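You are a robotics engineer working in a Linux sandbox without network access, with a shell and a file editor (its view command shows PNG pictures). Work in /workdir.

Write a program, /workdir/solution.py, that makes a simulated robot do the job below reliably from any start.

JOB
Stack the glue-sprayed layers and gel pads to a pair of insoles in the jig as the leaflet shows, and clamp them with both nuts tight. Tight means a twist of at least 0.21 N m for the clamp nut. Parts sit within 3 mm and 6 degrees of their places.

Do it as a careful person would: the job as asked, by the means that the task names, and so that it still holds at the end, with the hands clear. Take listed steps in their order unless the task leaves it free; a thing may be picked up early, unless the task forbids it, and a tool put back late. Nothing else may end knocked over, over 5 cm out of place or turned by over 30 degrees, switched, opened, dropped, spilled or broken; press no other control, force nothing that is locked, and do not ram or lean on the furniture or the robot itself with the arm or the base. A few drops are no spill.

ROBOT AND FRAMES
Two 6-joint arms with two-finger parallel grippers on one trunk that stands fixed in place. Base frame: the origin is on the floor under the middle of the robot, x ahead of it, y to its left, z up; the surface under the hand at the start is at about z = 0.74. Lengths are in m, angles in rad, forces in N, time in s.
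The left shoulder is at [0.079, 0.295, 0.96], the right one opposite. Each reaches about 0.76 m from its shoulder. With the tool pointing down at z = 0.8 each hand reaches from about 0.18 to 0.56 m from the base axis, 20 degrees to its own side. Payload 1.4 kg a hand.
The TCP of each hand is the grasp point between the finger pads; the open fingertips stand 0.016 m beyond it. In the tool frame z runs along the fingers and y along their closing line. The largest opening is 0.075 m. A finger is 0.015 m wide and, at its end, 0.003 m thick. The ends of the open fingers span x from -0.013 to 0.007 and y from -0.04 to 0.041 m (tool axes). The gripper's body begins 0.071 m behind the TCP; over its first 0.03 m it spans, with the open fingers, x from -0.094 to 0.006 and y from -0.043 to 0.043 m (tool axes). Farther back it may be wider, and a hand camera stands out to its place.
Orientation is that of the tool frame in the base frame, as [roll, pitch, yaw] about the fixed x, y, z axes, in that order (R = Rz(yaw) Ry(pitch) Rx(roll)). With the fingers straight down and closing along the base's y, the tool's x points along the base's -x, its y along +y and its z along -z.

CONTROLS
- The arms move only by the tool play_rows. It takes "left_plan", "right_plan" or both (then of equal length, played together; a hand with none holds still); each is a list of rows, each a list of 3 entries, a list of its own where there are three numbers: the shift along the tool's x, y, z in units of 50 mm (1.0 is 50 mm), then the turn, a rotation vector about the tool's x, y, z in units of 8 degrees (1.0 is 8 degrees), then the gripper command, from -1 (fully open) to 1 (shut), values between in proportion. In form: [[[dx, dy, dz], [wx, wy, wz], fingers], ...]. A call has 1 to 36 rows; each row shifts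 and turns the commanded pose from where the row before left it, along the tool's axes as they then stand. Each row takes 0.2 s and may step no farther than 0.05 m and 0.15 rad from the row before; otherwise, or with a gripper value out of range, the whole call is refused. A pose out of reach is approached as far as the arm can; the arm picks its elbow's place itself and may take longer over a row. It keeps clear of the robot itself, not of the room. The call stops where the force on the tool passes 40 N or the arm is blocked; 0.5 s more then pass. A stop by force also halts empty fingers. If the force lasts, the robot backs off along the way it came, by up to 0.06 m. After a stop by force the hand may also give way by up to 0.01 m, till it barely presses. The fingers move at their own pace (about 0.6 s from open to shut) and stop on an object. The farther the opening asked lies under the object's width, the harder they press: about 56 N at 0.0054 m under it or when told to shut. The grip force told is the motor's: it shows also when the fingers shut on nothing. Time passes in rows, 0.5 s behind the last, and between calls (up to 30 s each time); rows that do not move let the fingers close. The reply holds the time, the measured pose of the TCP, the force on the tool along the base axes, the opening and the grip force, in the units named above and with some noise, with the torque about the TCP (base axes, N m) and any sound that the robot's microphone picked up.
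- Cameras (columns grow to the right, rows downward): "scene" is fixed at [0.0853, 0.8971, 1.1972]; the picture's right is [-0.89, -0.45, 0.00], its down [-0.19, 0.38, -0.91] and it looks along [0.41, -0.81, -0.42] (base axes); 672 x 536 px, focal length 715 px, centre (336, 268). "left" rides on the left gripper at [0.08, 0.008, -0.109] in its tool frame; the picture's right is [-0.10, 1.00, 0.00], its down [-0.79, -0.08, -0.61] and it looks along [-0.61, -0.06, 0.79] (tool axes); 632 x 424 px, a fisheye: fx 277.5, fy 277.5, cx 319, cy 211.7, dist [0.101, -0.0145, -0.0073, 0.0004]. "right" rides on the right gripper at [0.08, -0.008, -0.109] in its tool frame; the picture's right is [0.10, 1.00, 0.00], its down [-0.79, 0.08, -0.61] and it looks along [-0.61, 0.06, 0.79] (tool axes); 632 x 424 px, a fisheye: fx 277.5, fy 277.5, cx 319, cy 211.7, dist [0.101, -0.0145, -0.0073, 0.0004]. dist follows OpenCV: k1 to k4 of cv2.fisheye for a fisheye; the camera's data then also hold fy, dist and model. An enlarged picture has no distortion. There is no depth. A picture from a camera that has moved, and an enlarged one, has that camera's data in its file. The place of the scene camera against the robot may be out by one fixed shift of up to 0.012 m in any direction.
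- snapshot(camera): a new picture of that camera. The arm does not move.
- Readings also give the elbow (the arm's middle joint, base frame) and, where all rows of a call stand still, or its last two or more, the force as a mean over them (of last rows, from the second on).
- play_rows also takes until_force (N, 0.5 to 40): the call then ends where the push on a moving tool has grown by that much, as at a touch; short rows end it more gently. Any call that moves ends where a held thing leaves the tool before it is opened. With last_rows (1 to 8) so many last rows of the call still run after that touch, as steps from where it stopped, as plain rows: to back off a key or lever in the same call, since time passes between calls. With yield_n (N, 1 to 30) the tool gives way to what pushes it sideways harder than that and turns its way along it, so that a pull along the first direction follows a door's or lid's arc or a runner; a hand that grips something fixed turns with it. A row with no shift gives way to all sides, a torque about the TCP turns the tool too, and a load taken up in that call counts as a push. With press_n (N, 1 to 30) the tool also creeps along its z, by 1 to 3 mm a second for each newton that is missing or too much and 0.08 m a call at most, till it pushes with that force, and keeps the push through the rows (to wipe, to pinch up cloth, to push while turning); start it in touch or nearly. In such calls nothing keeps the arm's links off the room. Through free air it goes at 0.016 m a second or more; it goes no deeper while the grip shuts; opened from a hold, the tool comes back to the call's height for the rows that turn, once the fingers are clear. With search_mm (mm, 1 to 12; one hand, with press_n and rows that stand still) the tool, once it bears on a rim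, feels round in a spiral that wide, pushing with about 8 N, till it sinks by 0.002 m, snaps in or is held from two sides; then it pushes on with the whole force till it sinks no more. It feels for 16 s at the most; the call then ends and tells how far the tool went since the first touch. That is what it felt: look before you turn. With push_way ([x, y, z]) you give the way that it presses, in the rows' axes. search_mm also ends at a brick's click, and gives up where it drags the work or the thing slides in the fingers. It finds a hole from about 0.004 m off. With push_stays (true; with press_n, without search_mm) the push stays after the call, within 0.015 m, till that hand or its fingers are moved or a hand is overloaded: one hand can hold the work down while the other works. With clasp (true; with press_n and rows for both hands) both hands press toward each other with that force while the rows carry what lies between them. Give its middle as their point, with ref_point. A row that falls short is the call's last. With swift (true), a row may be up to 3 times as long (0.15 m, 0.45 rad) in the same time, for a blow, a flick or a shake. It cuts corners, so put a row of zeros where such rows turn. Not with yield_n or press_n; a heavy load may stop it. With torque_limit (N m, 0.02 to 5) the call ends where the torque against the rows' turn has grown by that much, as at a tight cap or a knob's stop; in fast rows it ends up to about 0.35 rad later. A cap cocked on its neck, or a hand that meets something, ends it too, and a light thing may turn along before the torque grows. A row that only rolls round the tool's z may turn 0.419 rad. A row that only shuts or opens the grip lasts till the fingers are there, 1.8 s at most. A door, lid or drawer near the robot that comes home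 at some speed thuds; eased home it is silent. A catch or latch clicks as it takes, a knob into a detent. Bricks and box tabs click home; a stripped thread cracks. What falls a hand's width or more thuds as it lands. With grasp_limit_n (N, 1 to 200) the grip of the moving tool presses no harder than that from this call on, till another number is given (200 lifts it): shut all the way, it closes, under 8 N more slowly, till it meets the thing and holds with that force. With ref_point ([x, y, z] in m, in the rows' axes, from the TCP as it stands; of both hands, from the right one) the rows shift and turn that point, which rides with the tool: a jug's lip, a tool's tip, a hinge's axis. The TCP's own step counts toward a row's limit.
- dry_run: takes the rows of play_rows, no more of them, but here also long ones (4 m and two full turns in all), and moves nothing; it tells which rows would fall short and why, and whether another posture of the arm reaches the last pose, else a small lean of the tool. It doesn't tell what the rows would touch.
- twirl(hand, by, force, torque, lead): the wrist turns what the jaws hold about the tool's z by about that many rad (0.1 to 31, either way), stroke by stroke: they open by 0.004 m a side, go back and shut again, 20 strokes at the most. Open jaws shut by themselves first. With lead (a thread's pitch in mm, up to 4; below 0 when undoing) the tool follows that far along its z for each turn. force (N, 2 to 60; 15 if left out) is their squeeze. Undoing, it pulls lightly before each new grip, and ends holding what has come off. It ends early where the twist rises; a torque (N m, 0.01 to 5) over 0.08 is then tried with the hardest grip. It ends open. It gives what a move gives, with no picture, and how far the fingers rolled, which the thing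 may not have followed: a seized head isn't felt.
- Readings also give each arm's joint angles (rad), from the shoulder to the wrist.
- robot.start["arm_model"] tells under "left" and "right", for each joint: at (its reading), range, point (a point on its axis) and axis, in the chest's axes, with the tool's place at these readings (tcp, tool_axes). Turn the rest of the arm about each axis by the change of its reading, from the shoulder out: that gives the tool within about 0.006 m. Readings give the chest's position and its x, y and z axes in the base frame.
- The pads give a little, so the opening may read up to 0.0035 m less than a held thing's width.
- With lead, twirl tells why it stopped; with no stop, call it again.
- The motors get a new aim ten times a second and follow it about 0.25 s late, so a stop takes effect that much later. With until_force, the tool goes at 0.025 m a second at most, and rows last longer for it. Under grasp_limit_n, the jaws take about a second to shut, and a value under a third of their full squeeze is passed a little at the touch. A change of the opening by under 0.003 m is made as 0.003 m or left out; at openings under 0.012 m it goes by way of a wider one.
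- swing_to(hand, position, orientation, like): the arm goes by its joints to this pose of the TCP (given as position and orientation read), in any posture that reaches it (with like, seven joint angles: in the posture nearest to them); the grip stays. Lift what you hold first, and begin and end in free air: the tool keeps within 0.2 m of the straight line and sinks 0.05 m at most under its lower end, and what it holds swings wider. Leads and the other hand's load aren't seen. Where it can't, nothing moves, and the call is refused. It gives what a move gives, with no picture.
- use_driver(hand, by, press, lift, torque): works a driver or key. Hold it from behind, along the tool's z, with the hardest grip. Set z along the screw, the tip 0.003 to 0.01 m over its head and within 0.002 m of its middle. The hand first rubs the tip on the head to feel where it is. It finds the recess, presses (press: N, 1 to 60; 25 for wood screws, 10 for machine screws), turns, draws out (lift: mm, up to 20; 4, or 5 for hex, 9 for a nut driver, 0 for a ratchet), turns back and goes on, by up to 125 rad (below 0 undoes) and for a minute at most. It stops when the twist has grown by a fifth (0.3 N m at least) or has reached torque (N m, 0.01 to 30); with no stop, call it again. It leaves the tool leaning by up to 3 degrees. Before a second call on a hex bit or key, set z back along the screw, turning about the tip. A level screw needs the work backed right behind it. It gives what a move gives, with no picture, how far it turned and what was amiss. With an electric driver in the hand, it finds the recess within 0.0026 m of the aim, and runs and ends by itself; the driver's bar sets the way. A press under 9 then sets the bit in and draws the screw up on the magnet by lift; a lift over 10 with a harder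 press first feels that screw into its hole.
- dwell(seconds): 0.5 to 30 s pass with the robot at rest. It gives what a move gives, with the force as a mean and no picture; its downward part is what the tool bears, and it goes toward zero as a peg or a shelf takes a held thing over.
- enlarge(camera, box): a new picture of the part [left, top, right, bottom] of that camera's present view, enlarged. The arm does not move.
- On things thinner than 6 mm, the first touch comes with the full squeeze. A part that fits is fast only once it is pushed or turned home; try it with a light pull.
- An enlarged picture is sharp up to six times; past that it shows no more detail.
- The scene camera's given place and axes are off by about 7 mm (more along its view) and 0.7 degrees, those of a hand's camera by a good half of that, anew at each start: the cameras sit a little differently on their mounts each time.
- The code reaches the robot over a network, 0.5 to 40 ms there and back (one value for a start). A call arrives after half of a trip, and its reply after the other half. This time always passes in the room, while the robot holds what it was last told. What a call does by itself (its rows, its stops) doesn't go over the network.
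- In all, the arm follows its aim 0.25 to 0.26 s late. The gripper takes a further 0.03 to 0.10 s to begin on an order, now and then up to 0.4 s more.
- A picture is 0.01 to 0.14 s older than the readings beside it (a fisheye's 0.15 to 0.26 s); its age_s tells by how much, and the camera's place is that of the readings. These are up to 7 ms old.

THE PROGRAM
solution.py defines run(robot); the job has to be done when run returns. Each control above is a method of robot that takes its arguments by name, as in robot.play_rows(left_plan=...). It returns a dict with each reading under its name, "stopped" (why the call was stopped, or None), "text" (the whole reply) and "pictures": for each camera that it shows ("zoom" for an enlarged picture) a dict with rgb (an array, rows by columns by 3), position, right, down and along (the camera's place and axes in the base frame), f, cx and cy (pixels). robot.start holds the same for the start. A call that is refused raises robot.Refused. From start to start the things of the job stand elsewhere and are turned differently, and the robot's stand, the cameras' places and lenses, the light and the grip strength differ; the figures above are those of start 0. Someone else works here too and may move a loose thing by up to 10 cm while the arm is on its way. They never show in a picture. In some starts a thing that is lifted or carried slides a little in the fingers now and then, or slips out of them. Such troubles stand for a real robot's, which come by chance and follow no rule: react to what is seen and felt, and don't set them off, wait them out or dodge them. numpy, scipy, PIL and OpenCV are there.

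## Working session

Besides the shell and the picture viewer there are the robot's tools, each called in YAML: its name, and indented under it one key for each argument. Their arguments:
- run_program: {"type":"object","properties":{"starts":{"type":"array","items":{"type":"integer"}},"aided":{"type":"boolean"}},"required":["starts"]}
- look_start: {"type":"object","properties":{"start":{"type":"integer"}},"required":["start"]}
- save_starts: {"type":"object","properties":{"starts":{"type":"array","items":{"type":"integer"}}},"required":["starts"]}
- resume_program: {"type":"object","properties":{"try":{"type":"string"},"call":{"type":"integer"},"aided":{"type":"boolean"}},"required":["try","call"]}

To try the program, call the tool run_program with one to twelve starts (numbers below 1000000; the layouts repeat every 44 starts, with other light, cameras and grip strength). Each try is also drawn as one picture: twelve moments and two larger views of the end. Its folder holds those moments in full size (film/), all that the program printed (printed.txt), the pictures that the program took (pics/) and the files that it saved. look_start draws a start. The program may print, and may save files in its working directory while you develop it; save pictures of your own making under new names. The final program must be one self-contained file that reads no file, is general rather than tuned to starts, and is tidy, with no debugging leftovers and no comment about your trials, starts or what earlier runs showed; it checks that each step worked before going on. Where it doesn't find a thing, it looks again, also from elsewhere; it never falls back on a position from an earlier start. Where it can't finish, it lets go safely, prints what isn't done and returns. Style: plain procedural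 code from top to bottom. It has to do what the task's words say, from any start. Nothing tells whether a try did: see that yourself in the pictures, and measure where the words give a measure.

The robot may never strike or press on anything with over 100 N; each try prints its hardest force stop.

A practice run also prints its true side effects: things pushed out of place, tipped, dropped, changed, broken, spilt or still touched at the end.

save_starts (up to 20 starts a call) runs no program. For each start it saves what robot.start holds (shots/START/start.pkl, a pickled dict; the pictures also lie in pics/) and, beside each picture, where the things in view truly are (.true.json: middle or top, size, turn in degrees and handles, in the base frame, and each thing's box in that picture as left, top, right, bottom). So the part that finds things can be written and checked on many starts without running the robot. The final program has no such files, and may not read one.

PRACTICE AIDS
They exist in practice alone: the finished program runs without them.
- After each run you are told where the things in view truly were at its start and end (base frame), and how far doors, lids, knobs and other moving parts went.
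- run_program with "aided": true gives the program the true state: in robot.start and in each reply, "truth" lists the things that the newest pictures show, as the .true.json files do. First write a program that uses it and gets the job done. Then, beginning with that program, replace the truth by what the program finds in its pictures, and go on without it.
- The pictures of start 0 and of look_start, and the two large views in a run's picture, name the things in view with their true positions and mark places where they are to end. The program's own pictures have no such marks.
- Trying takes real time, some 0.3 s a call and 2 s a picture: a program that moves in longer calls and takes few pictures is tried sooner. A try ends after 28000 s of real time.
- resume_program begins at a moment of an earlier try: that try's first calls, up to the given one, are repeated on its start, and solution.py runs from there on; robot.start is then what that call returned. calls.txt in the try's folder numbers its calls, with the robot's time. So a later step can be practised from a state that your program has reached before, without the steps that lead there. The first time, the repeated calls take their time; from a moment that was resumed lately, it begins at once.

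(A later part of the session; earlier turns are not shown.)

View /workdir/pics/a.png

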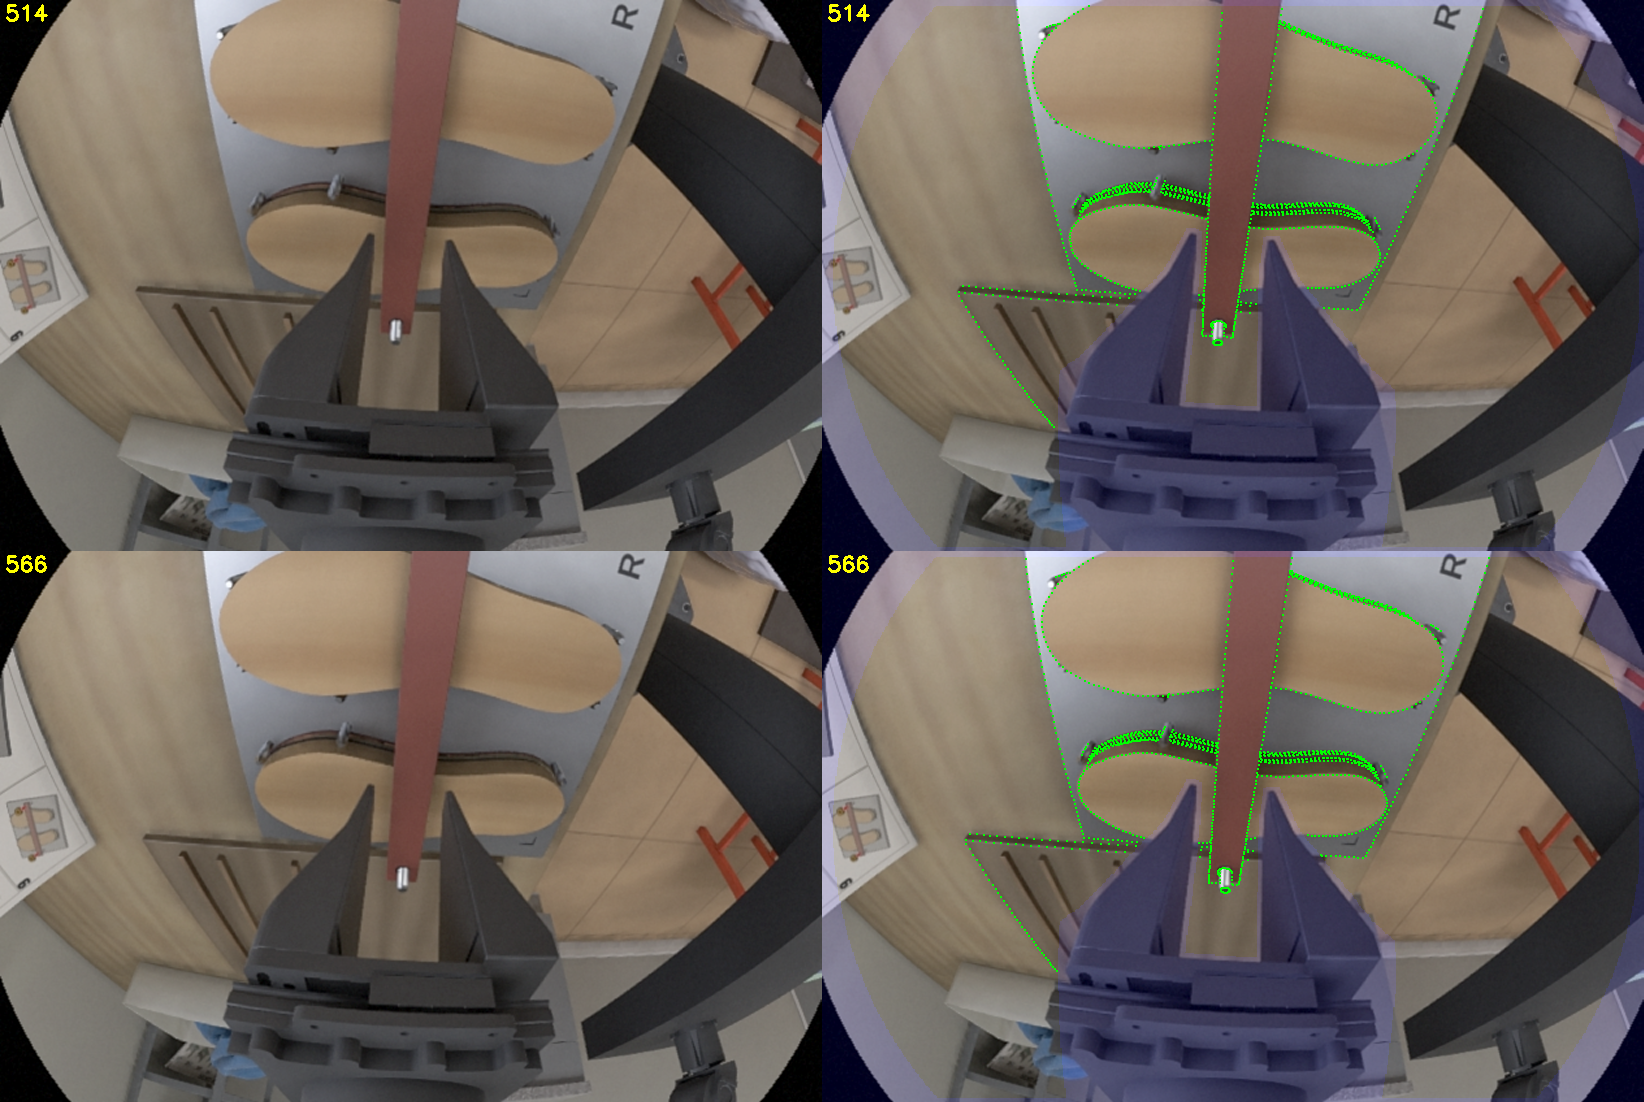

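```bash
cd /workdir && ls && wc -l src/* && grep -n "def " src/steps.py
```

```text
ba.py
build.py
dev.py
devlog.py
ed.py
exp
final.py
k0.py
lg.sh
mock.py
mont.py
pics
py.sh
rng.sh
runs
shots
solution.py
src
start0
sv.py
   263 src/arm.py
    30 src/cam.py
   207 src/edges.py
   209 src/find.py
   196 src/handle.py
   144 src/kin.py
   110 src/look.py
    58 src/move.py
     1 src/order.txt
   139 src/shapes.py
   778 src/steps.py
   194 src/survey.py
  2329 total
10:def seat(name):
19:def over_nest(name, ahead, height, pitch):
24:def sole_grasp(hand, name, goal):
34:def turn_across(robot, hand, name):
52:def lower_sole(robot, hand, name, height):
70:def lay_sole(robot, hand, name):
108:def facing(hand, pose, symmetry):
114:def over_cut_out(hand, name, ahead, height, pitch):
120:def touching(hand, name, point):
125:def is_empty(view, name):
136:def is_flush(robot, hand, name):
166:def push_in(robot, hand, name):
173:    def tips(inward, height):
189:def dip_pad(robot, hand, name):
194:    def go(steps):
216:def seat_pad(robot, hand, name):
226:def pad_grasp(hand, name):
236:def lay_pad(robot, hand, name):
265:def stud_top(hand):
270:def share_out_studs():
278:def studs_abreast():
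282:def watching(hand):
289:def watch_bar(robot, hand, view):
302:def wiggle_down(robot, hand, goal):
320:def slip_on(robot, hand, top, turned, bore, lean, depth):
324:    def pose(ahead, height, pitch):
346:def take_bar(robot, hand, goals):
355:def lay_bar(robot, hand, name):
379:def round_nut(name, heading, tilt, depth=4.5):
384:def stroke_range(hand):
401:def circle(robot, hand, name, heading, tilt, pace, press=0, **options):
412:def nut_height(robot, hand, name):
427:def grip_nut(robot, hand, name, heading, tilt, squeeze):
434:def stroke(robot, hand, name, heading, tilt, careful):
449:def is_tight(robot, hand, name, heading, tilt):
464:def run_down(robot, hand, name):
487:def start_nut(robot, hand, name):
508:def tighten_nut(robot, hand, name):
515:def head_height(lean):
522:def take_nut(robot, hand, name):
542:def stand_nut(robot, hand, name, spot):
566:def set_aside(robot, hand, name):
579:def haul(robot, way, force):
599:def refind_jig(robot, tolerance):
619:def pull_jig(robot, first, name):
641:def push_jig(robot, first, name):
659:def pull_needed():
670:def recover(robot):
682:def do(robot, step, hand, name):
702:def make_room(robot):
716:def lay_up(robot):
723:def clamp(robot):
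741:def return_jig(robot, home):
748:def withdraw(robot):
764:def run(robot):
```

```bash
cd /workdir && cat src/steps.py
```

```text
# ---------------------------------------------------------------- the lay-up

LEVEL = {"board": 14, "foam": 17, "cover": 22, "block": 25, "bar": 39, "nut": 47}
# How far a pad's tint is at least above the foam's where there is no glare.
PAD_TINT = {"heel": 0.5, "arch": 0.45, "ball": 0.7, "toe": 0.15}


def seat(name):
    """Where a layer, block or pad belongs."""
    side, kind = name.split()
    if kind in CUT_OUTS:
        x, y = CUT_OUTS[kind]
        return THINGS[side + " foam"]["pose"] @ flat(x * MM, y * SIDE[side] * MM, 0)
    return THINGS["jig"]["pose"] @ flat(NEST[0] * MM, NEST[1] * SIDE[side] * MM, LEVEL[kind] * MM)


def over_nest(name, ahead, height, pitch):
    """A layer's pose with its heel that far ahead of its seat and that high over the table (mm), toe raised."""
    return pitched(seat(name) @ frame((ahead * MM, 0, (height - LEVEL[kind_of(name)]) * MM)), -0.09, pitch * DEG)


def sole_grasp(hand, name, goal):
    """A grasp across the waist or heel of a layer or block, from either end, that can bring it to the goal."""
    side, kind = name.split()
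    spots = np.multiply([WAIST, HEEL], (MM, SIDE[side] * MM, SIDE[side] * DEG))
    height = 4 if kind == "block" else THICK[kind] - 6.5 if THINGS[name]["on"] == side + " tray" else -1.5
    places = [flat(x, y, height * MM, yaw + back) for x, y, yaw in spots for back in (0, np.pi)]
    goals = [frame((0.008, 0, 0)) @ pitched(goal, WAIST[0] * MM, tip * DEG) for tip in (-4, 4)]
    return choose_grasp(hand, name, places, goals)


def turn_across(robot, hand, name):
    """Lays a sole across the arm's line, from where the wrist can turn it either way; a layer rests on the block."""
    side, kind = name.split()
    block = side + " block"
    if kind == "block":
        rest = THINGS[side + " tray"]["pose"] @ tray_place(kind, SIDE[side])
    else:
        locate(robot, hand, block)
        travel(robot, hand, in_reach(hand, tool_at(middle_of(block) + [0, 0, 0.1])))
        confirm(robot, hand, block)
        rest = THINGS[block]["pose"] @ flat(0, 0, THICK["block"] * MM, np.pi)
    waist = rest @ frame((WAIST[0] * MM, 0, 0))
    angle = wrap(2 * (radial(hand, waist[:3, 3]) - yaw_of(rest) - WAIST[2] * SIDE[side] * DEG) + np.pi) / 2
    goal = waist @ flat(0, 0, 0, np.clip(angle, -0.35, 0.35)) @ frame((-WAIST[0] * MM, -WAIST[1] * SIDE[side] * MM, 0))
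    pick(robot, hand, name, *sole_grasp(hand, name, goal))
    put_down(robot, hand, goal)


def lower_sole(robot, hand, name, height):
    """Lowers the held sole between the pins, heel first, and rocks it where it catches on one."""
    low = over_nest(name, -2, height, 0)
    heel, tool = low @ frame((-0.09, 0, 0)), holding_at(hand, low)
    move(robot, hand, (holding_at(hand, over_nest(name, 3, 30.5, 4)), SLOW),
         (holding_at(hand, over_nest(name, -3, 30.5, 4)), SLOW / 2), (tool, SLOW / 2))
    for size in (0, 1, 1.7):
        if size:
            bear(robot, hand, [(heel @ flat(0, 0, 0, rock * 1.2 * DEG) @ inverse(heel) @ tool, 0.4 * rock * low[:3, 1])
                               for rock in size * np.sin(np.arange(1, 13) * np.pi / 6)])
        check_load(robot, hand)
        ends = apply(THINGS[name]["pose"], [(0.09, 0, 0), (-0.09, 0, 0)])[:, 2] - TABLE
        LOG('DOWN', name, offset(name, seat(name)), ends * 1000)
        if ends.max() < (PIN_TOP - 3) * MM:
            return
    raise Mishap(f"the {name} has caught on a pin")


def lay_sole(robot, hand, name):
    """Lays a layer or a press block in the middle of its nest."""
    if not ARMS[hand]["holds"]:
        locate(robot, hand, name)
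        try:
            grasp = sole_grasp(hand, name, seat(name))
        except Mishap:
            turn_across(robot, hand, name)
            grasp = sole_grasp(hand, name, seat(name))
        pick(robot, hand, name, *grasp)
    travel(robot, hand, holding_at(hand, over_nest(name, 3, 44, 4)))
    check_load(robot, hand)
    for _ in range(5):
        off = offset(name, over_nest(name, 3, 39, 4))
        heel, ball = off[1] + off[5] * DEG * np.array([-90, 40])
        LOG('hover', _, off, heel, ball)
        if abs(heel) < 1.5 and abs(ball) < 0.8 and abs(off[0]) < 3:
            break
        nudge(robot, hand, holding_at(hand, over_nest(name, 3, 39, 4)))
    tips = apply(inverse(ARMS[hand]["grip"]), TIP + [(TIP_HALF, 0, 0), (-TIP_HALF, 0, 0)])
    lower_sole(robot, hand, name, LEVEL[kind_of(name)] + np.clip(0.7 - tips[:, 2].min() / MM, 1.5, 5))
    for _ in range(3):
        off = offset(name, seat(name))[:2]
        LOG('centre', off)
        if np.hypot(*off) < 1.1:
            break
        nudge(robot, hand, frame(-seat(name)[:3, :2] @ off * 0.8 * MM) @ tool_pose(hand))
    let_go(robot, hand, "jig")
    THINGS[name]["pose"] = seat(name)
    rise(robot, hand)
    view = look(robot, hand, {name: lying(2 * MM, 0.02)})
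    off = offset(name, seat(name))
    LOG('PLACED', name, off, view["seen"][name])
    if not shows(view, name, 0.6) or np.hypot(*off[:2]) > 3 or abs(off[5]) > 4:
        lose(name)
        raise Mishap(f"the {name} doesn't lie flat in its nest")


def facing(hand, pose, symmetry):
    """The pose of a thing that looks the same that many times round, turned to point away from the arm."""
    return pose @ flat(0, 0, 0, 2 * np.pi / symmetry * np.round(
        (radial(hand, pose[:3, 3]) / 2 - yaw_of(pose)) * symmetry / (2 * np.pi)))


def over_cut_out(hand, name, ahead, height, pitch):
    """A pad's pose with its near edge that far ahead of its place and above it (mm), far edge raised."""
    place = facing(hand, seat(name), 2) @ flat(0, 0, 0, THINGS[name]["turn"]) @ frame((ahead * MM, 0, height * MM))
    return pitched(place, -PAD_SIZE[kind_of(name)][0] / 2 * MM, pitch * DEG)


def touching(hand, name, point):
    """A tool pose with the fingertips on a point by a pad's cut-out, turned as for laying the pad."""
    return least_tilted(hand, point, [THINGS[name]["turn"] or radial(hand, point) / 2], (0.012, 0, 0))


def is_empty(view, name):
    """Whether a pad's cut-out shows its dark far wall, and not the pad's colour."""
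    rim = THINGS[name]["shape"]["slabs"][0]
    to_eye = unit((apply(inverse(seat(name)), view["pose"][:3, 3]) - rim["points"]) * [1, 1, 0])
    far = rim["points"][np.cross(to_eye, rim["along"])[:, 2] < -0.8]
    spots = apply(seat(name), [share * far + [0, 0, z * MM] for share, z in ((1, 2.5), (1, 8), (0.2, 5))])
    wall, foam, middle = np.median(np.log(sample(view["smooth"], project(view, spots)) + 12), axis=1)
    LOG('empty', np.mean(foam - wall), (middle - foam) @ TINT[kind_of(name)])
    return np.mean(foam - wall) > 0.5 and (middle - foam) @ TINT[kind_of(name)] < PAD_TINT[kind_of(name)]


def is_flush(robot, hand, name):
    """Whether a pad lies flush in its cut-out; if not, finds how it lies on the rim or the foam, or loses it."""
    pad, (length, width) = THINGS[name], PAD_SIZE[kind_of(name)]
    spin = 1 if length > width else 1e-6
    pad.pop("sought at", None)
    pad.update(on=name.split()[0] + " foam", pose=seat(name))
    view = look(robot, hand, {pad["on"]: lying(1 * MM, 0.01)}, zoom=middle_of(name))
    home, pad["pose"] = seat(name), raised(seat(name), 5 * MM)
    guesses = [search([view], THINGS, [name], pad["pose"], [0.018, 0.018, 0, 0, 0, 0.4 * spin])[0] @ pad["pose"]]
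    for angle in np.arange(12) * np.pi / 6:
        way = np.array([np.cos(angle), np.sin(angle), 0])
        span = width + (length - width) * abs(way[0])
        for out, lean in [(0.5, 0)] + [(out, 5 / (span - out)) for out in (1, 3, 6)]:
            guesses.append(home @ frame((out * way + [0, 0, lean * span / 2]) * MM, turn(np.cross(way, (0, 0, lean)))))
    spread = np.array([1.5 * MM, 1.5 * MM, 0.5 * MM, 0.05, 0.05, 0.04 * spin])
    share = best_fit(view, name, guesses, spread, (10, 6, 4, 3))
    rim = inverse(raised(home, 5 * MM))
    outline = apply(rim @ pad["pose"], visible_edges(view, THINGS, [name])[name][:, :3])
    eye = apply(rim, view["pose"][:3, 3])
    x, y, _ = (outline + (eye - outline) * outline[:, 2:] / (outline[:, 2:] - eye[2])).T / MM
    astray = np.abs(np.hypot(np.maximum(np.abs(x) - (length - width) / 2, 0), y) - width / 2) > 2
    LOG('PAD', name, share, astray.mean(), offset(name, home))
    if share < 0.68 or (astray.mean() < 0.05 and is_empty(view, name)):
        lose(name)
    elif astray.mean() < 0.05:
        pad["pose"] = home
        return True
    return False


def push_in(robot, hand, name):
    """Pushes the raised edge of a leaning pad off the rim of its cut-out, and presses the pad home."""
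    goal, (length, width) = apply(seat(name), (0, 0, 5 * MM)), PAD_SIZE[kind_of(name)]
    way = unit((goal - middle_of(name) + 0.02 * THINGS[name]["pose"][:3, 2]) * [1, 1, 0])
    end = goal - seat(name)[:3, 0] * (way @ seat(name)[:3, 0]) ** 3 * (length - width) / 2 * MM
    rim = touching(hand, name, end - way * width / 2 * MM)

    def tips(inward, height):
        return frame((inward * way + [0, 0, height]) * MM) @ rim

    ARMS[hand]["opening"] = 0
    move(robot, hand, (tips(-14, 14), EASY), (tips(-14, 2.5), SLOW))
    settle(robot, hand, tips(-14, 1.5), (2, 2, 1.2))
    bear(robot, hand, [(tips(inward, 1.2), 0.2 * way) for inward in (-11, -8, -5, -2)])
    LOG('pushed', miss(hand, tips(0, 0)), way)
    move(robot, hand, (tips(-9, 3), SLOW), (tips(-4, 12), SLOW), (tips(5, 10), SLOW))
    bear(robot, hand, [(tips(5, height), [0, 0, -force])
                       for height, force in ((6, 0), (3, 0), (0, 1), (0, 2.5), (0, 2.5))])
    LOG('pressed', miss(hand, tips(5, 0)))
    move(robot, hand, (tips(5, 25), EASY))
    set_fingers(robot, hand, 0.04)


def dip_pad(robot, hand, name):
    """Dips the held pad's near edge into its cut-out and draws it against the wall; returns whether it has caught."""
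    pitch = 20
    place = over_cut_out(hand, name, 0, 0, 0)

    def go(steps):
        bear(robot, hand, [(holding_at(hand, over_cut_out(hand, name, ahead, height, pitch)),
                            place[:3, :3] @ [-back, 0, -down]) for ahead, height, back, down in steps])
        edge = [-PAD_SIZE[kind_of(name)][0] / 2 * MM, 0, 0]
        LOG('pad', (apply(inverse(place) @ THINGS[name]["pose"], edge) - edge) / MM)
        return (apply(inverse(place) @ THINGS[name]["pose"], edge) - edge) / MM

    move(robot, hand, (holding_at(hand, over_cut_out(hand, name, 4.5, 11, pitch)), EASY))
    check_load(robot, hand, {name.split()[0] + " foam": lying(1 * MM, 0.01)})
    settle(robot, hand, holding_at(hand, over_cut_out(hand, name, 4.5, 8, pitch)), (1.5, 1.2, 4))
    ahead, aside, height = go([(4.5, 5, 0, 0), (4.5, 3, 0, 0), (4.5, 1.5, 0, 0.2)])
    if height > 3:
        ahead, aside, height = go([(4.5, 1, 0, 0.6)] * 2)
    if ahead < 1.5 or abs(aside) > 2.5:
        return False
    for pull in (0.5, 0.9):
        ahead, aside, height = go([(2, min(height, 1.5) - 0.3, pull / 2, 0.2), (0, min(height, 1.5) - 0.5, pull, 0.2)])
        if ahead < 2.2:
            break
    return ahead > -1.5


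def seat_pad(robot, hand, name):
    """Pushes a pad that leans in its cut-out home; returns whether it lies flush."""
    for pushes in range(4):
        if is_flush(robot, hand, name):
            return True
        if pushes == 3 or lean_of(name) < 4 * DEG:
            return False
        push_in(robot, hand, name)


def pad_grasp(hand, name):
    """A grasp that can bring the pad into its cut-out: along the sole, or else, with a round pad, across it."""
    for THINGS[name]["turn"] in np.array([0, -65, -95, -80] if is_round(name) else [0]) * SIDE[hand] * DEG:
        goals = [over_cut_out(hand, name, ahead, 0, pitch) for ahead, pitch in ((10, 14), (10, 20), (-5, 22))]
        place = flat(2.5 * MM, 0, 1.2 * MM)
        if any(reaches(hand, [goal @ tips_at(place, tilt * DEG) for goal in goals]) for tilt in range(0, 48, 2)):
            break
    return choose_grasp(hand, name, [place], goals)


def lay_pad(robot, hand, name):
    """Sets a pad into its cut-out, near edge first, and sees to it that it lies flush."""
    pad = THINGS[name]
    if not ARMS[hand]["holds"]:
        if np.linalg.norm(pad.get("sought at", middle_of(name)) - seat(name)[:3, 3]) < 0.04:
            travel(robot, hand, touching(hand, name, apply(seat(name), (0, 0, 0.03))), 0.04)
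            if seat_pad(robot, hand, name):
                return
        locate(robot, hand, name)
        pad["pose"] = facing(hand, pad["pose"], 2)
        pick(robot, hand, name, *pad_grasp(hand, name))
    travel(robot, hand, holding_at(hand, over_cut_out(hand, name, 4.5, 25, 20)))
    for _ in range(3):
        if dip_pad(robot, hand, name):
            break
    let_go(robot, hand)
    move(robot, hand, (raised(tool_pose(hand), 0.025), EASY))
    if not seat_pad(robot, hand, name):
        raise Mishap(f"the {name} doesn't lie flush in its cut-out")


# ---------------------------------------------------------------- the clamp

# The twist (N m) at which a nut counts as tight; the wrist's friction makes up 0.1 to 0.15 of the reading.
FULL_TWIST = 0.52
NUT_ROOM = 0.054
THREAD_PITCH = 1.25


def stud_top(hand):
    """The top of the stud that the hand serves."""
    return apply(THINGS["jig"]["pose"], np.array([0, STUD_Y * SIDE[hand] * THINGS["jig"]["left stud"], STUD_TOP]) * MM)


def share_out_studs():
    """Gives each hand a stud, so that the longer of the two reaches is as short as can be."""
    longest = {}
    for THINGS["jig"]["left stud"] in (1, -1):
        longest[THINGS["jig"]["left stud"]] = max(np.linalg.norm(stud_top(hand) - ARM_BASE[hand]) for hand in HANDS)
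    THINGS["jig"]["left stud"] = min(longest, key=longest.get)


def studs_abreast():
    return abs(THINGS["jig"]["pose"][0, 0]) > 0.7


def watching(hand):
    """A tool pose from which the hand's camera sees one end of the bar, as it comes over the studs, from the side."""
    if studs_abreast():
        return tool_at(stud_top(hand) + [-0.03, 0.07 * SIDE[hand], 0.04], SIDE[hand] * 45 * DEG)
    return tool_at(THINGS["jig"]["pose"][:3, 3] + [-0.08, 0.16 * SIDE[hand], 0.1], -SIDE[hand] * 10 * DEG)


def watch_bar(robot, hand, view):
    """Measures the held bar with the other hand's camera too: its own looks along it and can't tell its ends."""
    arm, bar = ARMS[hand], THINGS["bar"]
    views = [look(robot, OTHER[hand]), view]
    shift_thing("bar", search(views[:1], THINGS, ["bar"], bar["pose"], [0.012, 0.002, 0.002, 0, 0.02, 0])[0])
    views[1]["free"][views[1]["size"][1] // 2:] = 0
    fit(views, THINGS, ["bar"], {"bar": loose(2 * MM, 0.02)}, STEADY / 100)
    LOG('WATCH', difference(inverse(tool_pose(hand)) @ bar["pose"], arm["grip"]) / loose(MM, DEG))
    SHOW(views[0])
    arm["grip"] = inverse(tool_pose(hand)) @ bar["pose"]
    square_up(hand)


def wiggle_down(robot, hand, goal):
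    """Wiggles the held bar or nut, ever harder as long as it catches on a stud, down to the goal."""
    name = ARMS[hand]["holds"]
    pattern = [(1, 0, 0), (-1, 0, 0), (0, 1, 0), (0, -1, 0), (0.5, 0, 1), (-0.5, 0, -1), (0, 0, 0)]
< truncated lines 306-465 >
...a nut down its stud, stroke by stroke, to its goal (mm over the table) or until it is tight."""
    nut, (tilt, low, high) = THINGS[name], stroke_range(hand)
    free = not nut["tight"]
    if np.linalg.norm(miss(hand, round_nut(name, high, tilt))) > 12:
        travel(robot, hand, raised(round_nut(name, (low + 2 * high) / 3, tilt), 0.02), NUT_ROOM)
        nut_height(robot, hand, name)
        move(robot, hand, (round_nut(name, (low + 2 * high) / 3, tilt), SLOW))
    for _ in range(int(14 * np.pi * 2 / (high - low))):
        heading = high if free else (low + 2 * high) / 3
        circle(robot, hand, name, heading, tilt, 0.38)
        height = nut_height(robot, hand, name)
        nut["tight"] = not free and is_tight(robot, hand, name, heading, tilt)
        if nut["tight"] and height > LEVEL["nut"] + 4.5:
            raise Unfinished(f"the {name} jams on its stud")
        if nut["tight"] or height < nut["goal"]:
            return
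        end = heading - 2 * np.pi * (height - nut["goal"]) / THREAD_PITCH - 0.5
        grip_nut(robot, hand, name, heading, tilt, 30)
        free = stroke(robot, hand, name, max(end, low), tilt, careful=height < LEVEL["nut"] + 2.5)
    raise Unfinished(f"the {name} doesn't come tight")


def start_nut(robot, hand, name):
    """Sets a nut on its stud and runs it down until it is just clear of the bar."""
    nut, (tilt, low, high) = THINGS[name], stroke_range(hand)
    locate(robot, hand, name)
    off = offset(name, frame(stud_top(hand)))
    if ARMS[hand]["holds"] or np.hypot(*off[:2]) > 4 or off[2] > -4:
        tool = round_nut(name, radial(hand, middle_of(name)), tilt, 6.5)
        handy = reaches(hand, [tool]) and awkwardness(hand, name, tool, obstacles(name)) < 30
        if ARMS[hand]["holds"] or lean_of(name) > 7 * DEG or not handy:
            spot = apply(THINGS[hand + " tray"]["pose"], (-0.19, -0.04 * SIDE[hand], TRAY_TOP * MM))
            stand_nut(robot, hand, name, spot)
        nut["pose"] = flat(*nut["pose"][:3, 3], radial(hand, middle_of(name)))
        pick(robot, hand, name, inverse(nut["pose"]) @ round_nut(name, yaw_of(nut["pose"]), tilt, 6.5))
        slip_on(robot, hand, flat(*stud_top(hand), 0.35 * low + 0.65 * high), np.eye(4), NUT_BORE, 16, 8)
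        nut.update(on="jig", pose=flat(*nut["pose"][:3, 3]))
        ARMS[hand]["holds"] = None
        stroke(robot, hand, name, low, tilt, careful=True)
    nut.update(goal=LEVEL["nut"] + 2, tight=False)
    run_down(robot, hand, name)


def tighten_nut(robot, hand, name):
    if THINGS[name]["on"] != "jig":
        start_nut(robot, hand, name)
    else:
        run_down(robot, hand, name)


def head_height(lean):
    """How high the middle of a nut's head is over what the nut rests on at that lean."""
    aside, up = abs(np.sin(lean)) / 2, np.cos(lean) / 2
    return max(BOSS_WIDTH * aside + (NUT_HEIGHT + BOSS_HEIGHT) * up,
               NUT_WIDTH * aside + (NUT_HEIGHT - BOSS_HEIGHT) * abs(up)) * MM


def take_nut(robot, hand, name):
    """Takes a nut however it lies, with the tool as nearly along its axis as the arm allows."""
    nut, lean, others, ways = THINGS[name], lean_of(name), obstacles(name), []
    level = np.sin(lean) < 0.12
    away = radial(hand, middle_of(name)) / 2 if level else np.arctan2(*-nut["pose"][1::-1, 2])
    for aside in np.arange(-180, 180, 30 if level else 180) * DEG:
        for tilt in np.arange(-25, 46, 5) * DEG:
            tool, pitch = round_nut(name, away + aside, tilt, 6.5), lean * np.sign(np.cos(aside))
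            if reaches(hand, [tool]):
                cost = abs(pitch - tilt) / DEG + 20 * abs(np.sin(aside)) + awkwardness(hand, name, tool, others)
                ways.append((cost, away + aside, pitch, tilt))
    if not ways:
        raise Mishap(f"the {hand} hand can't reach the {name}")
    _, heading, lean, tilt = min(ways)
    depth = min(6.5, (head_height(lean) - TIP_HALF * abs(np.sin(tilt)) - MM) / np.cos(tilt) / MM)
    nut["pose"] = pitched(flat(*middle_of(name), heading), 0, lean) @ frame((0, 0, -HEAD_MIDDLE))
    LOG('nut grasp', heading / DEG, tilt / DEG, lean / DEG)
    pick(robot, hand, name, inverse(nut["pose"]) @ round_nut(name, heading, tilt, depth))


def stand_nut(robot, hand, name, spot):
    """Sets a nut down at the spot, as nearly upright as the arm allows, and checks that it stands."""
    if ARMS[hand]["holds"] != name:
        take_nut(robot, hand, name)
    for lean in sorted(np.arange(-180, 181, 5) * DEG, key=abs):
        pose = pitched(flat(*spot + [0, 0, head_height(lean)]), 0, lean) @ frame((0, 0, -HEAD_MIDDLE))
        tool = holding_at(hand, pose)
        if -27 * DEG < np.arctan2(tool[0, 2], -tool[2, 2]) < 42 * DEG and reaches(hand, [tool]):
            break
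    else:
        raise Mishap(f"the {hand} hand can't set the {name} down")
    LOG('nut lean left', lean / DEG)
    put_down(robot, hand, pose)
    THINGS[name]["pose"] = flat(*THINGS[name]["pose"][:2, 3], spot[2])
    move(robot, hand, (raised(tool_pose(hand), 0.03), EASY))
    view = look(robot, hand, {name: lying(2 * MM, 0.05)})
    LOG('STOOD', name, view["seen"][name], (THINGS[name]["pose"][:3, 3] - spot) * 1000)
    if abs(lean) > 60 * DEG or not shows(view, name, 0.6):
        lose(name)
        raise Mishap(f"the {name} doesn't stand upright")


# ---------------------------------------------------------------- bringing the jig into reach, and back

def set_aside(robot, hand, name):
    """Moves the bar or a nut from the jig's way to the table beside a tray."""
    locate(robot, hand, name)
    tray = THINGS[hand + " tray"]["pose"]
    if name == "bar":
        spot = tray @ frame((-0.11, 0.26 * SIDE[hand], 0))
        if ARMS[hand]["holds"] != name:
            take_bar(robot, hand, [spot])
        put_down(robot, hand, spot)
    elif ARMS[hand]["holds"] or abs(middle_of(name)[1] - THINGS["jig"]["pose"][1, 3]) < 0.15:
        stand_nut(robot, hand, name, apply(tray, (-0.2, 0.2 * SIDE[hand], 0)))


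def haul(robot, way, force):
    """Moves both hands, and the jig with them, along the way; each raises its force (N) until it keeps up."""
    starts = {hand: tool_pose(hand) for hand in HANDS}
    forces = {hand: np.array(force) for hand in HANDS}
    origin = THINGS["jig"]["pose"][:3, 3]
    shares = np.linspace(0, 1, int(np.linalg.norm(way) / 0.003) + 2)[1:]
    for part in np.array_split(shares, len(shares) // 5 + 1) + [shares[-1:]]:
        play(robot, {hand: bearing(hand, [(frame(share * way) @ starts[hand], forces[hand]) for share in part])
                     for hand in HANDS})
        gone = np.array([apply(tool_pose(hand), TIP) - apply(starts[hand], TIP) for hand in HANDS])
        LOG('haul', *(part[-1] * way - gone) * 1000, forces)
        if np.ptp(gone[:, 0]) > 0.03:
            break
        shift_thing("jig", frame((origin + gone.mean(0) - THINGS["jig"]["pose"][:3, 3]) * [1, 1, 0]))
        for hand, short in zip(HANDS, part[-1] * way - gone):
            forces[hand] = np.clip(forces[hand] + 100 * short, [-14, -2, -3], [14, 2, 2])
    play(robot, {hand: eased(hand, ARMS[hand]["command"], at_rest(hand, link_angles(hand)), SLOW / 2)
                 for hand in HANDS})


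def refind_jig(robot, tolerance):
    """Measures where the jig has got to, and checks that this is within the tolerance (m) of its goal."""
    for hand in HANDS:
        rise(robot, hand)
    stand_by(robot, "right")
    station = tool_at(THINGS["jig"]["pose"][:3, 3] + [-0.02, 0.12, 0.14], -30 * DEG, 15 * DEG)
    travel(robot, "left", in_reach("left", station))
    view, names = take_view(robot, "left"), carried_by("jig")
    fit([view], THINGS, [name for name in THINGS if name not in names], {}, ROUGH, (7, 4, 3))
    for spread in ([0.03, 0.02, 0, 0, 0, 0.12], [0.005, 0.005, 0, 0, 0, 0.03]):
        shift_thing("jig", search([view], THINGS, names, THINGS["jig"]["pose"], spread)[0])
    seen = fit([view], THINGS, list(THINGS), {"jig": lying(0.005, 0.05)}, ROUGH)[0]
    LOG('JIG AT', THINGS["jig"]["pose"][:2, 3] * 1000, yaw_of(THINGS["jig"]["pose"]) / DEG, seen["jig"])
    SHOW(view)
    if matched({name: seen[name] for name in names}) < 0.5:
        raise Unfinished("the jig isn't found")
    if np.linalg.norm(THINGS["jig"]["goal"] - THINGS["jig"]["pose"][:3, 3]) > tolerance:
        raise Mishap("the jig hasn't come along")


def pull_jig(robot, first, name):
    """Draws the empty jig to its goal with both hands, by the outermost stud or pin on each side."""
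    jig, rods = THINGS[name], THINGS[name]["shape"]["rods"]
    way = jig["goal"] - jig["pose"][:3, 3]
    for hand in (first, OTHER[first]):
        tops = apply(jig["pose"], rods[:, [0, 1, 4]])
        spot = tops[np.argmax(tops @ [-0.2, SIDE[hand], 0])] - [0, 0, 0.014]
        grasp = inverse(jig["pose"]) @ least_tilted(hand, spot, [radial(hand, spot)], way)
        travel(robot, hand, raised(jig["pose"] @ grasp, 0.025), 0.03)
        look(robot, hand)
        move(robot, hand, (jig["pose"] @ grasp, SLOW))
        settle(robot, hand, jig["pose"] @ grasp, (2, 2, 2))
        set_fingers(robot, hand, 0, grasp_limit_n=35)
        LOG('GRIP rod', ARMS[hand]["width"] * 1000)
        if ARMS[hand]["width"] < 2 * MM:
            raise Mishap("the fingers missed the jig")
    haul(robot, way, [-4, 0, 0])
    for hand in HANDS:
        set_fingers(robot, hand, 0.03)
    refind_jig(robot, 0.025)


def push_jig(robot, first, name):
    """Pushes the clamped jig to its goal by the near edge of its plate, with the sides of both hands' shut fingers."""
    jig = THINGS[name]
    way = jig["goal"] - jig["pose"][:3, 3] - [0.012, 0, 0]
    for hand in (first, OTHER[first]):
        square = flat(*jig["pose"][:3, 3], wrap(4 * yaw_of(jig["pose"])) / 4)
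        headings = yaw_of(square) - np.array([70, 90, 110]) * SIDE[hand] * DEG
        behind = least_tilted(hand, apply(square, (-0.129, 0.09 * SIDE[hand], MM)), headings, way + [0.02, 0, 0], 24)
        pose = frame((0.007, 0, 0)) @ behind
        travel(robot, hand, raised(behind, 0.025), 0)
        look(robot, hand)
        move(robot, hand, (raised(behind, 3 * MM), SLOW), (pose, SLOW))
        settle(robot, hand, pose, (3, 5, 1.5))
    haul(robot, way, [6.5, 0, -2])
    move_hands(robot, {hand: [(frame((-0.015, 0, 0.003)) @ tool_pose(hand), SLOW)] for hand in HANDS})
    refind_jig(robot, 0.04)


def pull_needed():
    """How far the jig has to come nearer for the hands to get at their studs and nests from above."""
    waists = {hand: apply(seat(hand + " board"), (WAIST[0] * MM, 0, 0)) - [0.015, 0, 0] for hand in HANDS}
    ahead, across, _ = np.transpose([spot - ARM_BASE[hand]
                                     for hand in HANDS for spot in (stud_top(hand), waists[hand])])
    excess = np.max(ahead - np.sqrt(np.maximum(0.485 ** 2 - across ** 2, 0)))
    return min(excess, 0.13 if studs_abreast() else 0.16, THINGS["jig"]["pose"][0, 3] - 0.35)


# ---------------------------------------------------------------- the job

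def recover(robot):
    """After a mishap, finds out whether the hands still have their loads."""
    note_reply(robot.dwell(seconds=1))
    for hand, arm in ARMS.items():
        name = arm["holds"]
        if name and not feels(hand, name):
            arm["holds"] = None
            lose(name)
        if not arm["holds"] and arm["opening"] == 0:
            set_fingers(robot, hand, min(arm["width"] + 0.015, 0.075))


def do(robot, step, hand, name):
    """Does one step with one thing; after a mishap it tries again, now and then with a fresh grip."""
    for attempt in range(10):
        try:
            if attempt:
                recover(robot)
            stand_by(robot, OTHER[hand])
            for arm in ARMS.values():
                arm["adrift"] = True
            if ARMS[hand]["holds"] and attempt % 3 == 0:
                put_back(robot, hand)
            step(robot, hand, name)
            CHECK(name)
            return
        except (Mishap, robot.Refused) as mishap:
            print(f"Trying again: {mishap}")
            LOG('MISHAP', mishap)
    raise Unfinished(f"the {name} isn't in place")


def make_room(robot):
    jig = THINGS["jig"]["pose"][:3, 3]
    for name, form, y in (("bar", bar_shape(), 0), ("left nut", nut_shape(), 0.17), ("right nut", nut_shape(), -0.14)):
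        THINGS[name] = {"shape": form, "pose": frame(jig + [-0.19, y, 0])}
        lose(name)
    share_out_studs()
    if pull_needed() > 0.015:
        for hand, name in (("left", "left nut"), ("right", "right nut"), ("right", "bar")):
            do(robot, set_aside, hand, name)
        THINGS["jig"]["goal"] = jig - [pull_needed(), 0, 0]
        do(robot, pull_jig, "left", "jig")
        CHECK('pulled')


def lay_up(robot):
    for kind in ("board", "foam", "arch", "heel", "toe", "ball", "cover", "block"):
        for hand in HANDS:
            if THINGS[f"{hand} {kind}"]["on"] not in ("jig", hand + " foam"):
                do(robot, lay_pad if kind in PAD_SIZE else lay_sole, hand, f"{hand} {kind}")


def clamp(robot):
    """Puts on the bar and the nuts. They are tightened by turns, as a tilted bar would squeeze the layers out."""
    if THINGS["bar"]["on"] != "jig":
        do(robot, lay_bar, "right", "bar")
    nuts = {hand: THINGS[hand + " nut"] for hand in HANDS}
    for hand in HANDS:
        if nuts[hand]["on"] != "jig":
            do(robot, start_nut, hand, hand + " nut")
    found_tight = 0
    for count, hand in enumerate(HANDS * 12):
        nuts[hand]["goal"] = 0 if nuts[OTHER[hand]]["tight"] else LEVEL["nut"] + 1.2 - 0.35 * count
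        do(robot, tighten_nut, hand, hand + " nut")
        found_tight = found_tight + 1 if nuts[hand]["tight"] else 0
        if found_tight == 3:
            return
    raise Unfinished("the nuts don't come tight")


def return_jig(robot, home):
    """Slides the jig back to about where it stood."""
    if np.linalg.norm(home - THINGS["jig"]["pose"][:3, 3]) > 0.04:
        THINGS["jig"]["goal"] = home
        do(robot, push_jig, "left", "jig")


def withdraw(robot):
    """Puts back what a hand still holds, and takes both hands clear of the work."""
    for hand, arm in ARMS.items():
        for _ in range(2):
            try:
                recover(robot)
                if arm["holds"]:
                    put_back(robot, hand)
                rise(robot, hand)
                if hand + " tray" in THINGS:
                    stand_by(robot, hand)
                break
            except (Mishap, Unfinished, robot.Refused) as mishap:
                print(f"The {hand} hand isn't clear yet: {mishap}")


def run(robot):
    try:
        survey(robot)
        CHECK('survey')
        home = THINGS["jig"]["pose"][:3, 3]
        make_room(robot)
        lay_up(robot)
        clamp(robot)
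        print("The insoles are laid up and both nuts are tight.")
        return_jig(robot, home)
    except (Unfinished, Mishap, robot.Refused) as problem:
        print(f"Not done: {problem}")
        LOG('UNFINISHED', problem)
    finally:
        withdraw(robot)
```

```bash
cd /workdir && sed -n 300,466p src/steps.py
```

```text
def wiggle_down(robot, hand, goal):
    """Wiggles the held bar or nut, ever harder as long as it catches on a stud, down to the goal."""
    name = ARMS[hand]["holds"]
    pattern = [(1, 0, 0), (-1, 0, 0), (0, 1, 0), (0, -1, 0), (0.5, 0, 1), (-0.5, 0, -1), (0, 0, 0)]
    ways = np.vstack([np.linspace(a, b, 4)[1:] for a, b in zip([(0, 0, 0)] + pattern, pattern)])
    for size, push, sink in ((1, 0.5, 7), (1.5, 0.6, 5), (2, 0.9, 2), (2.5, 1.1, 2), (2.5, 1.4, 2)):
        height = offset(name, goal)[2]
        if height < 1 + size or (size == 2 and height > 20) or (size > 2 and name != "bar"):
            break
        heights = np.maximum(np.linspace(height, height - sink, len(ways)), 0)
        bear(robot, hand, [(holding_at(hand, goal @ flat(x * MM, y * MM, z * MM, yaw * 0.02 * push)),
                            goal[:3, :3] @ [push * x, push * y, -0.7]) for z, (x, y, yaw) in zip(heights, size * ways)])
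        LOG('wiggle', offset(name, goal))
    off = offset(name, goal)
    if np.hypot(*off[:2]) > 8 or off[2] > 3.5:
        raise Mishap(f"the {name} hasn't gone down over the stud")


def slip_on(robot, hand, top, turned, bore, lean, depth):
    """Puts the held thing's bore over a stud: leaning, it catches the rim, and is righted while it bears on it."""
    name = ARMS[hand]["holds"]

    def pose(ahead, height, pitch):
        level = top @ frame((ahead * MM, 0, height * MM))
        return holding_at(hand, pitched(level, -bore / 2 * MM, pitch * DEG) @ turned)

    travel(robot, hand, pose(-3.5, 12, lean))
    for height in (12, 3):
        if height < 12:
            move(robot, hand, (pose(-3.5, height, lean), SLOW))
        view = check_load(robot, hand)
        if name == "bar":
            watch_bar(robot, hand, view)
    stand_by(robot, OTHER[hand])
    settle(robot, hand, pose(-3.5, 2, lean), (1.3, 1.2, 2.5))
    for steps in ([(-3.5, 0, lean, 0, 0), (-3.5, -1.5, lean, 0, 0.5), (-3.5, -1.6, lean, 0, 0.8)],
                  [(0, -1.5, lean, 1.4, 1.4)] * 2,
                  [(0, -2, pitch, 0.8, 1.4) for pitch in np.linspace(lean, 0, 7)[1:]],
                  [(0, height, 0, 0, 1) for height in np.linspace(-3, -min(depth, 14), 5)]):
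        bear(robot, hand, [(pose(*stop), top[:3, :3] @ [ahead, 0, -down]) for *stop, ahead, down in steps])
        LOG('slip', offset(name, top))
    wiggle_down(robot, hand, raised(top @ turned, -depth * MM))


def take_bar(robot, hand, goals):
    """Takes the bar by its middle; returns the one of the goals (either way round) that the grasp leads to."""
    bar = THINGS["bar"]
    locate(robot, hand, "bar")
    if bar["pose"][:3, 0] @ (bar["pose"][:3, 3] - ARM_BASE[hand]) < 0:
        bar["pose"] = bar["pose"] @ flat(0, 0, 0, np.pi)
    pick(robot, hand, "bar", *choose_grasp(hand, "bar", [flat(0, 0, 1.5 * MM)], goals))


def lay_bar(robot, hand, name):
    """Puts the bar over both studs and down on the blocks."""
    top = facing(hand, raised(THINGS["jig"]["pose"], STUD_TOP * MM), 2)
    turned = flat(0, 0, 0, np.sign(radial(hand, top[:3, 3]) - yaw_of(top)) * np.pi / 2)
    goal = raised(top @ turned, (LEVEL["bar"] - STUD_TOP) * MM)
    if ARMS[hand]["holds"] != name:
        take_bar(robot, hand, [frame((0.008, 0, 0)) @ goal])
    if np.any(np.abs(offset(name, goal)) > (6, 4, 13, 10, 8, 2)):
        travel(robot, OTHER[hand], in_reach(OTHER[hand], watching(OTHER[hand])))
        slip_on(robot, hand, top, turned, BAR_HOLE, 18, STUD_TOP - LEVEL["bar"])
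    else:
        wiggle_down(robot, hand, goal)
    let_go(robot, hand, "jig")
    THINGS[name]["pose"] = raised(goal, offset(name, goal)[2] * MM)
    rise(robot, hand)
    view = look(robot, hand, {name: np.array([0.5 * MM, 0.5 * MM, 3 * MM, 0.04, 0.01, 0.01])})
    ends = (apply(THINGS[name]["pose"], [(0.09, 0, 0), (-0.09, 0, 0)])[:, 2] - goal[2, 3]) / MM
    LOG('PLACED', name, offset(name, goal), ends, view["seen"][name])
    if not shows(view, name, 0.6):
        lose(name)
    if not shows(view, name, 0.6) or ends.mean() > 3 or ends.max() > 4.5:
        raise Mishap("the bar doesn't lie on the blocks")


def round_nut(name, heading, tilt, depth=4.5):
    """The tool pose that has a nut's head between the fingers, their tips that far (mm) past its middle."""
    return tool_at(middle_of(name), heading, tilt) @ frame((0, 0, depth * MM) - TIP)


def stroke_range(hand):
    """A tilt, and the headings between which the hand can turn a nut on its stud at that tilt."""
    top = stud_top(hand)
    ranges = []
    for tilt in np.arange(0, 46, 4) * DEG:
        ends = []
        for way in (-1, 1):
            headings = radial(hand, top) + way * np.arange(0, 100, 5) * DEG
            free = [reaches(hand, [tool_at(top + [0.004, 0, 0.003], heading, tilt)]) for heading in headings]
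            ends.append(headings[max(np.argmin(free + [False]) - 1, 0)])
        if ends[1] - ends[0] > 15 * DEG:
            ranges.append((ends[1] - ends[0] - 2 * tilt, tilt, *ends))
    if not ranges:
        raise Unfinished(f"the {hand} hand can't turn a nut on its stud")
    return max(ranges)[1:]


def circle(robot, hand, name, heading, tilt, pace, press=0, **options):
    """Takes the tool round the axis of a nut on its stud to the heading, by pace (rad) a row."""
    start = radial(hand, middle_of(name))
    start += wrap(heading_of(tool_pose(hand)) - start)
    shares = np.cumsum([0.3, 0.7] + [1] * int(max(abs(heading - start) / pace - 1, 0)) + [0.7, 0.3])
    headings = start + (heading - start) * shares / shares[-1]
    path = [link_angles(hand)] + [reached_by(hand, round_nut(name, each, tilt)) for each in headings]
    commands = lead(hand, path, [give(hand, q, [0, 0, -press]) for q in path], swift=pace > 0.14)
    return play(robot, {hand: commands}, swift=pace > 0.14, **options)


def nut_height(robot, hand, name):
    """Looks at a nut on its stud; returns its height (mm) over the table."""
    nut = THINGS[name]
    nut.update(on="jig", pose=flat(*stud_top(hand)[:2], nut["pose"][2, 3]))
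    free = {name: np.array([0.15 * MM, 0.15 * MM, 2 * MM, 1e-6, 1e-6, 0.2]), "bar": loose(0.5 * MM, 0.01)}
    nearly_down = nut["pose"][2, 3] < TABLE + (LEVEL["nut"] + 3) * MM
    view = look(robot, hand, free, zoom=middle_of(name) if nearly_down else None)
    refit(view, name, nut["pose"], [0.001, 0.001, 0.01, 0, 0, 0.27], free[name])
    LOG('NUT', view["seen"][name], (nut["pose"][:3, 3] - [*stud_top(hand)[:2], TABLE]) * 1000, THINGS["jig"]["pose"][:2, 3] * 1000, yaw_of(THINGS["jig"]["pose"]) / DEG, lean_of("bar") / DEG, (THINGS["bar"]["pose"][2, 3] - TABLE) * 1000)
    if not shows(view, name, 0.5):
        lose(name)
        raise Mishap(f"the {name} isn't on its stud")
    return (nut["pose"][2, 3] - TABLE) / MM


def grip_nut(robot, hand, name, heading, tilt, squeeze):
    settle(robot, hand, round_nut(name, heading, tilt), (3, 3.5, 2.5))
    set_fingers(robot, hand, 0, grasp_limit_n=squeeze)
    if not feels(hand, name):
        raise Mishap(f"the fingers missed the {name} on its stud")


def stroke(robot, hand, name, heading, tilt, careful):
    """Turns the gripped nut on to the heading and lets go; returns whether it ran freely."""
    options = {"pace": 0.13, "torque_limit": 0.3} if careful else {"pace": 0.26}
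    try:
        circle(robot, hand, name, heading, tilt, press=1, **options)
        LOG('stroke', ARMS[hand]["width"] * 1000, miss(hand, round_nut(name, heading, tilt)))
        free = True
    except Mishap:
        free = False
    set_fingers(robot, hand, NUT_ROOM)
    if careful or not free:
        swing(robot, hand, at_rest(hand, link_angles(hand)))
    return free


def is_tight(robot, hand, name, heading, tilt):
    """Turns a nut on in small steps with the hardest grip; returns whether it bears the full twist."""
    grip_nut(robot, hand, name, heading, tilt, 200)
    twists = []  # DEV
    for k in range(24):
        here, there = [reached_by(hand, round_nut(name, heading - 0.03 * step, tilt)) for step in (k, k + 1)]
        twist = play(robot, {hand: [ARMS[hand]["command"] + there - here] * 2})[hand + "_moment"][2]
        twists.append(twist)  # DEV
        if twist > FULL_TWIST or (k > 6 and twist < 0.18):
            break
    LOG('TWISTS', twists)
    set_fingers(robot, hand, NUT_ROOM)
    return twist > FULL_TWIST


def run_down(robot, hand, name):
    """Turns a nut down its stud, stroke by stroke, to its goal (mm over the table) or until it is tight."""
    nut, (tilt, low, high) = THINGS[name], stroke_range(hand)
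```

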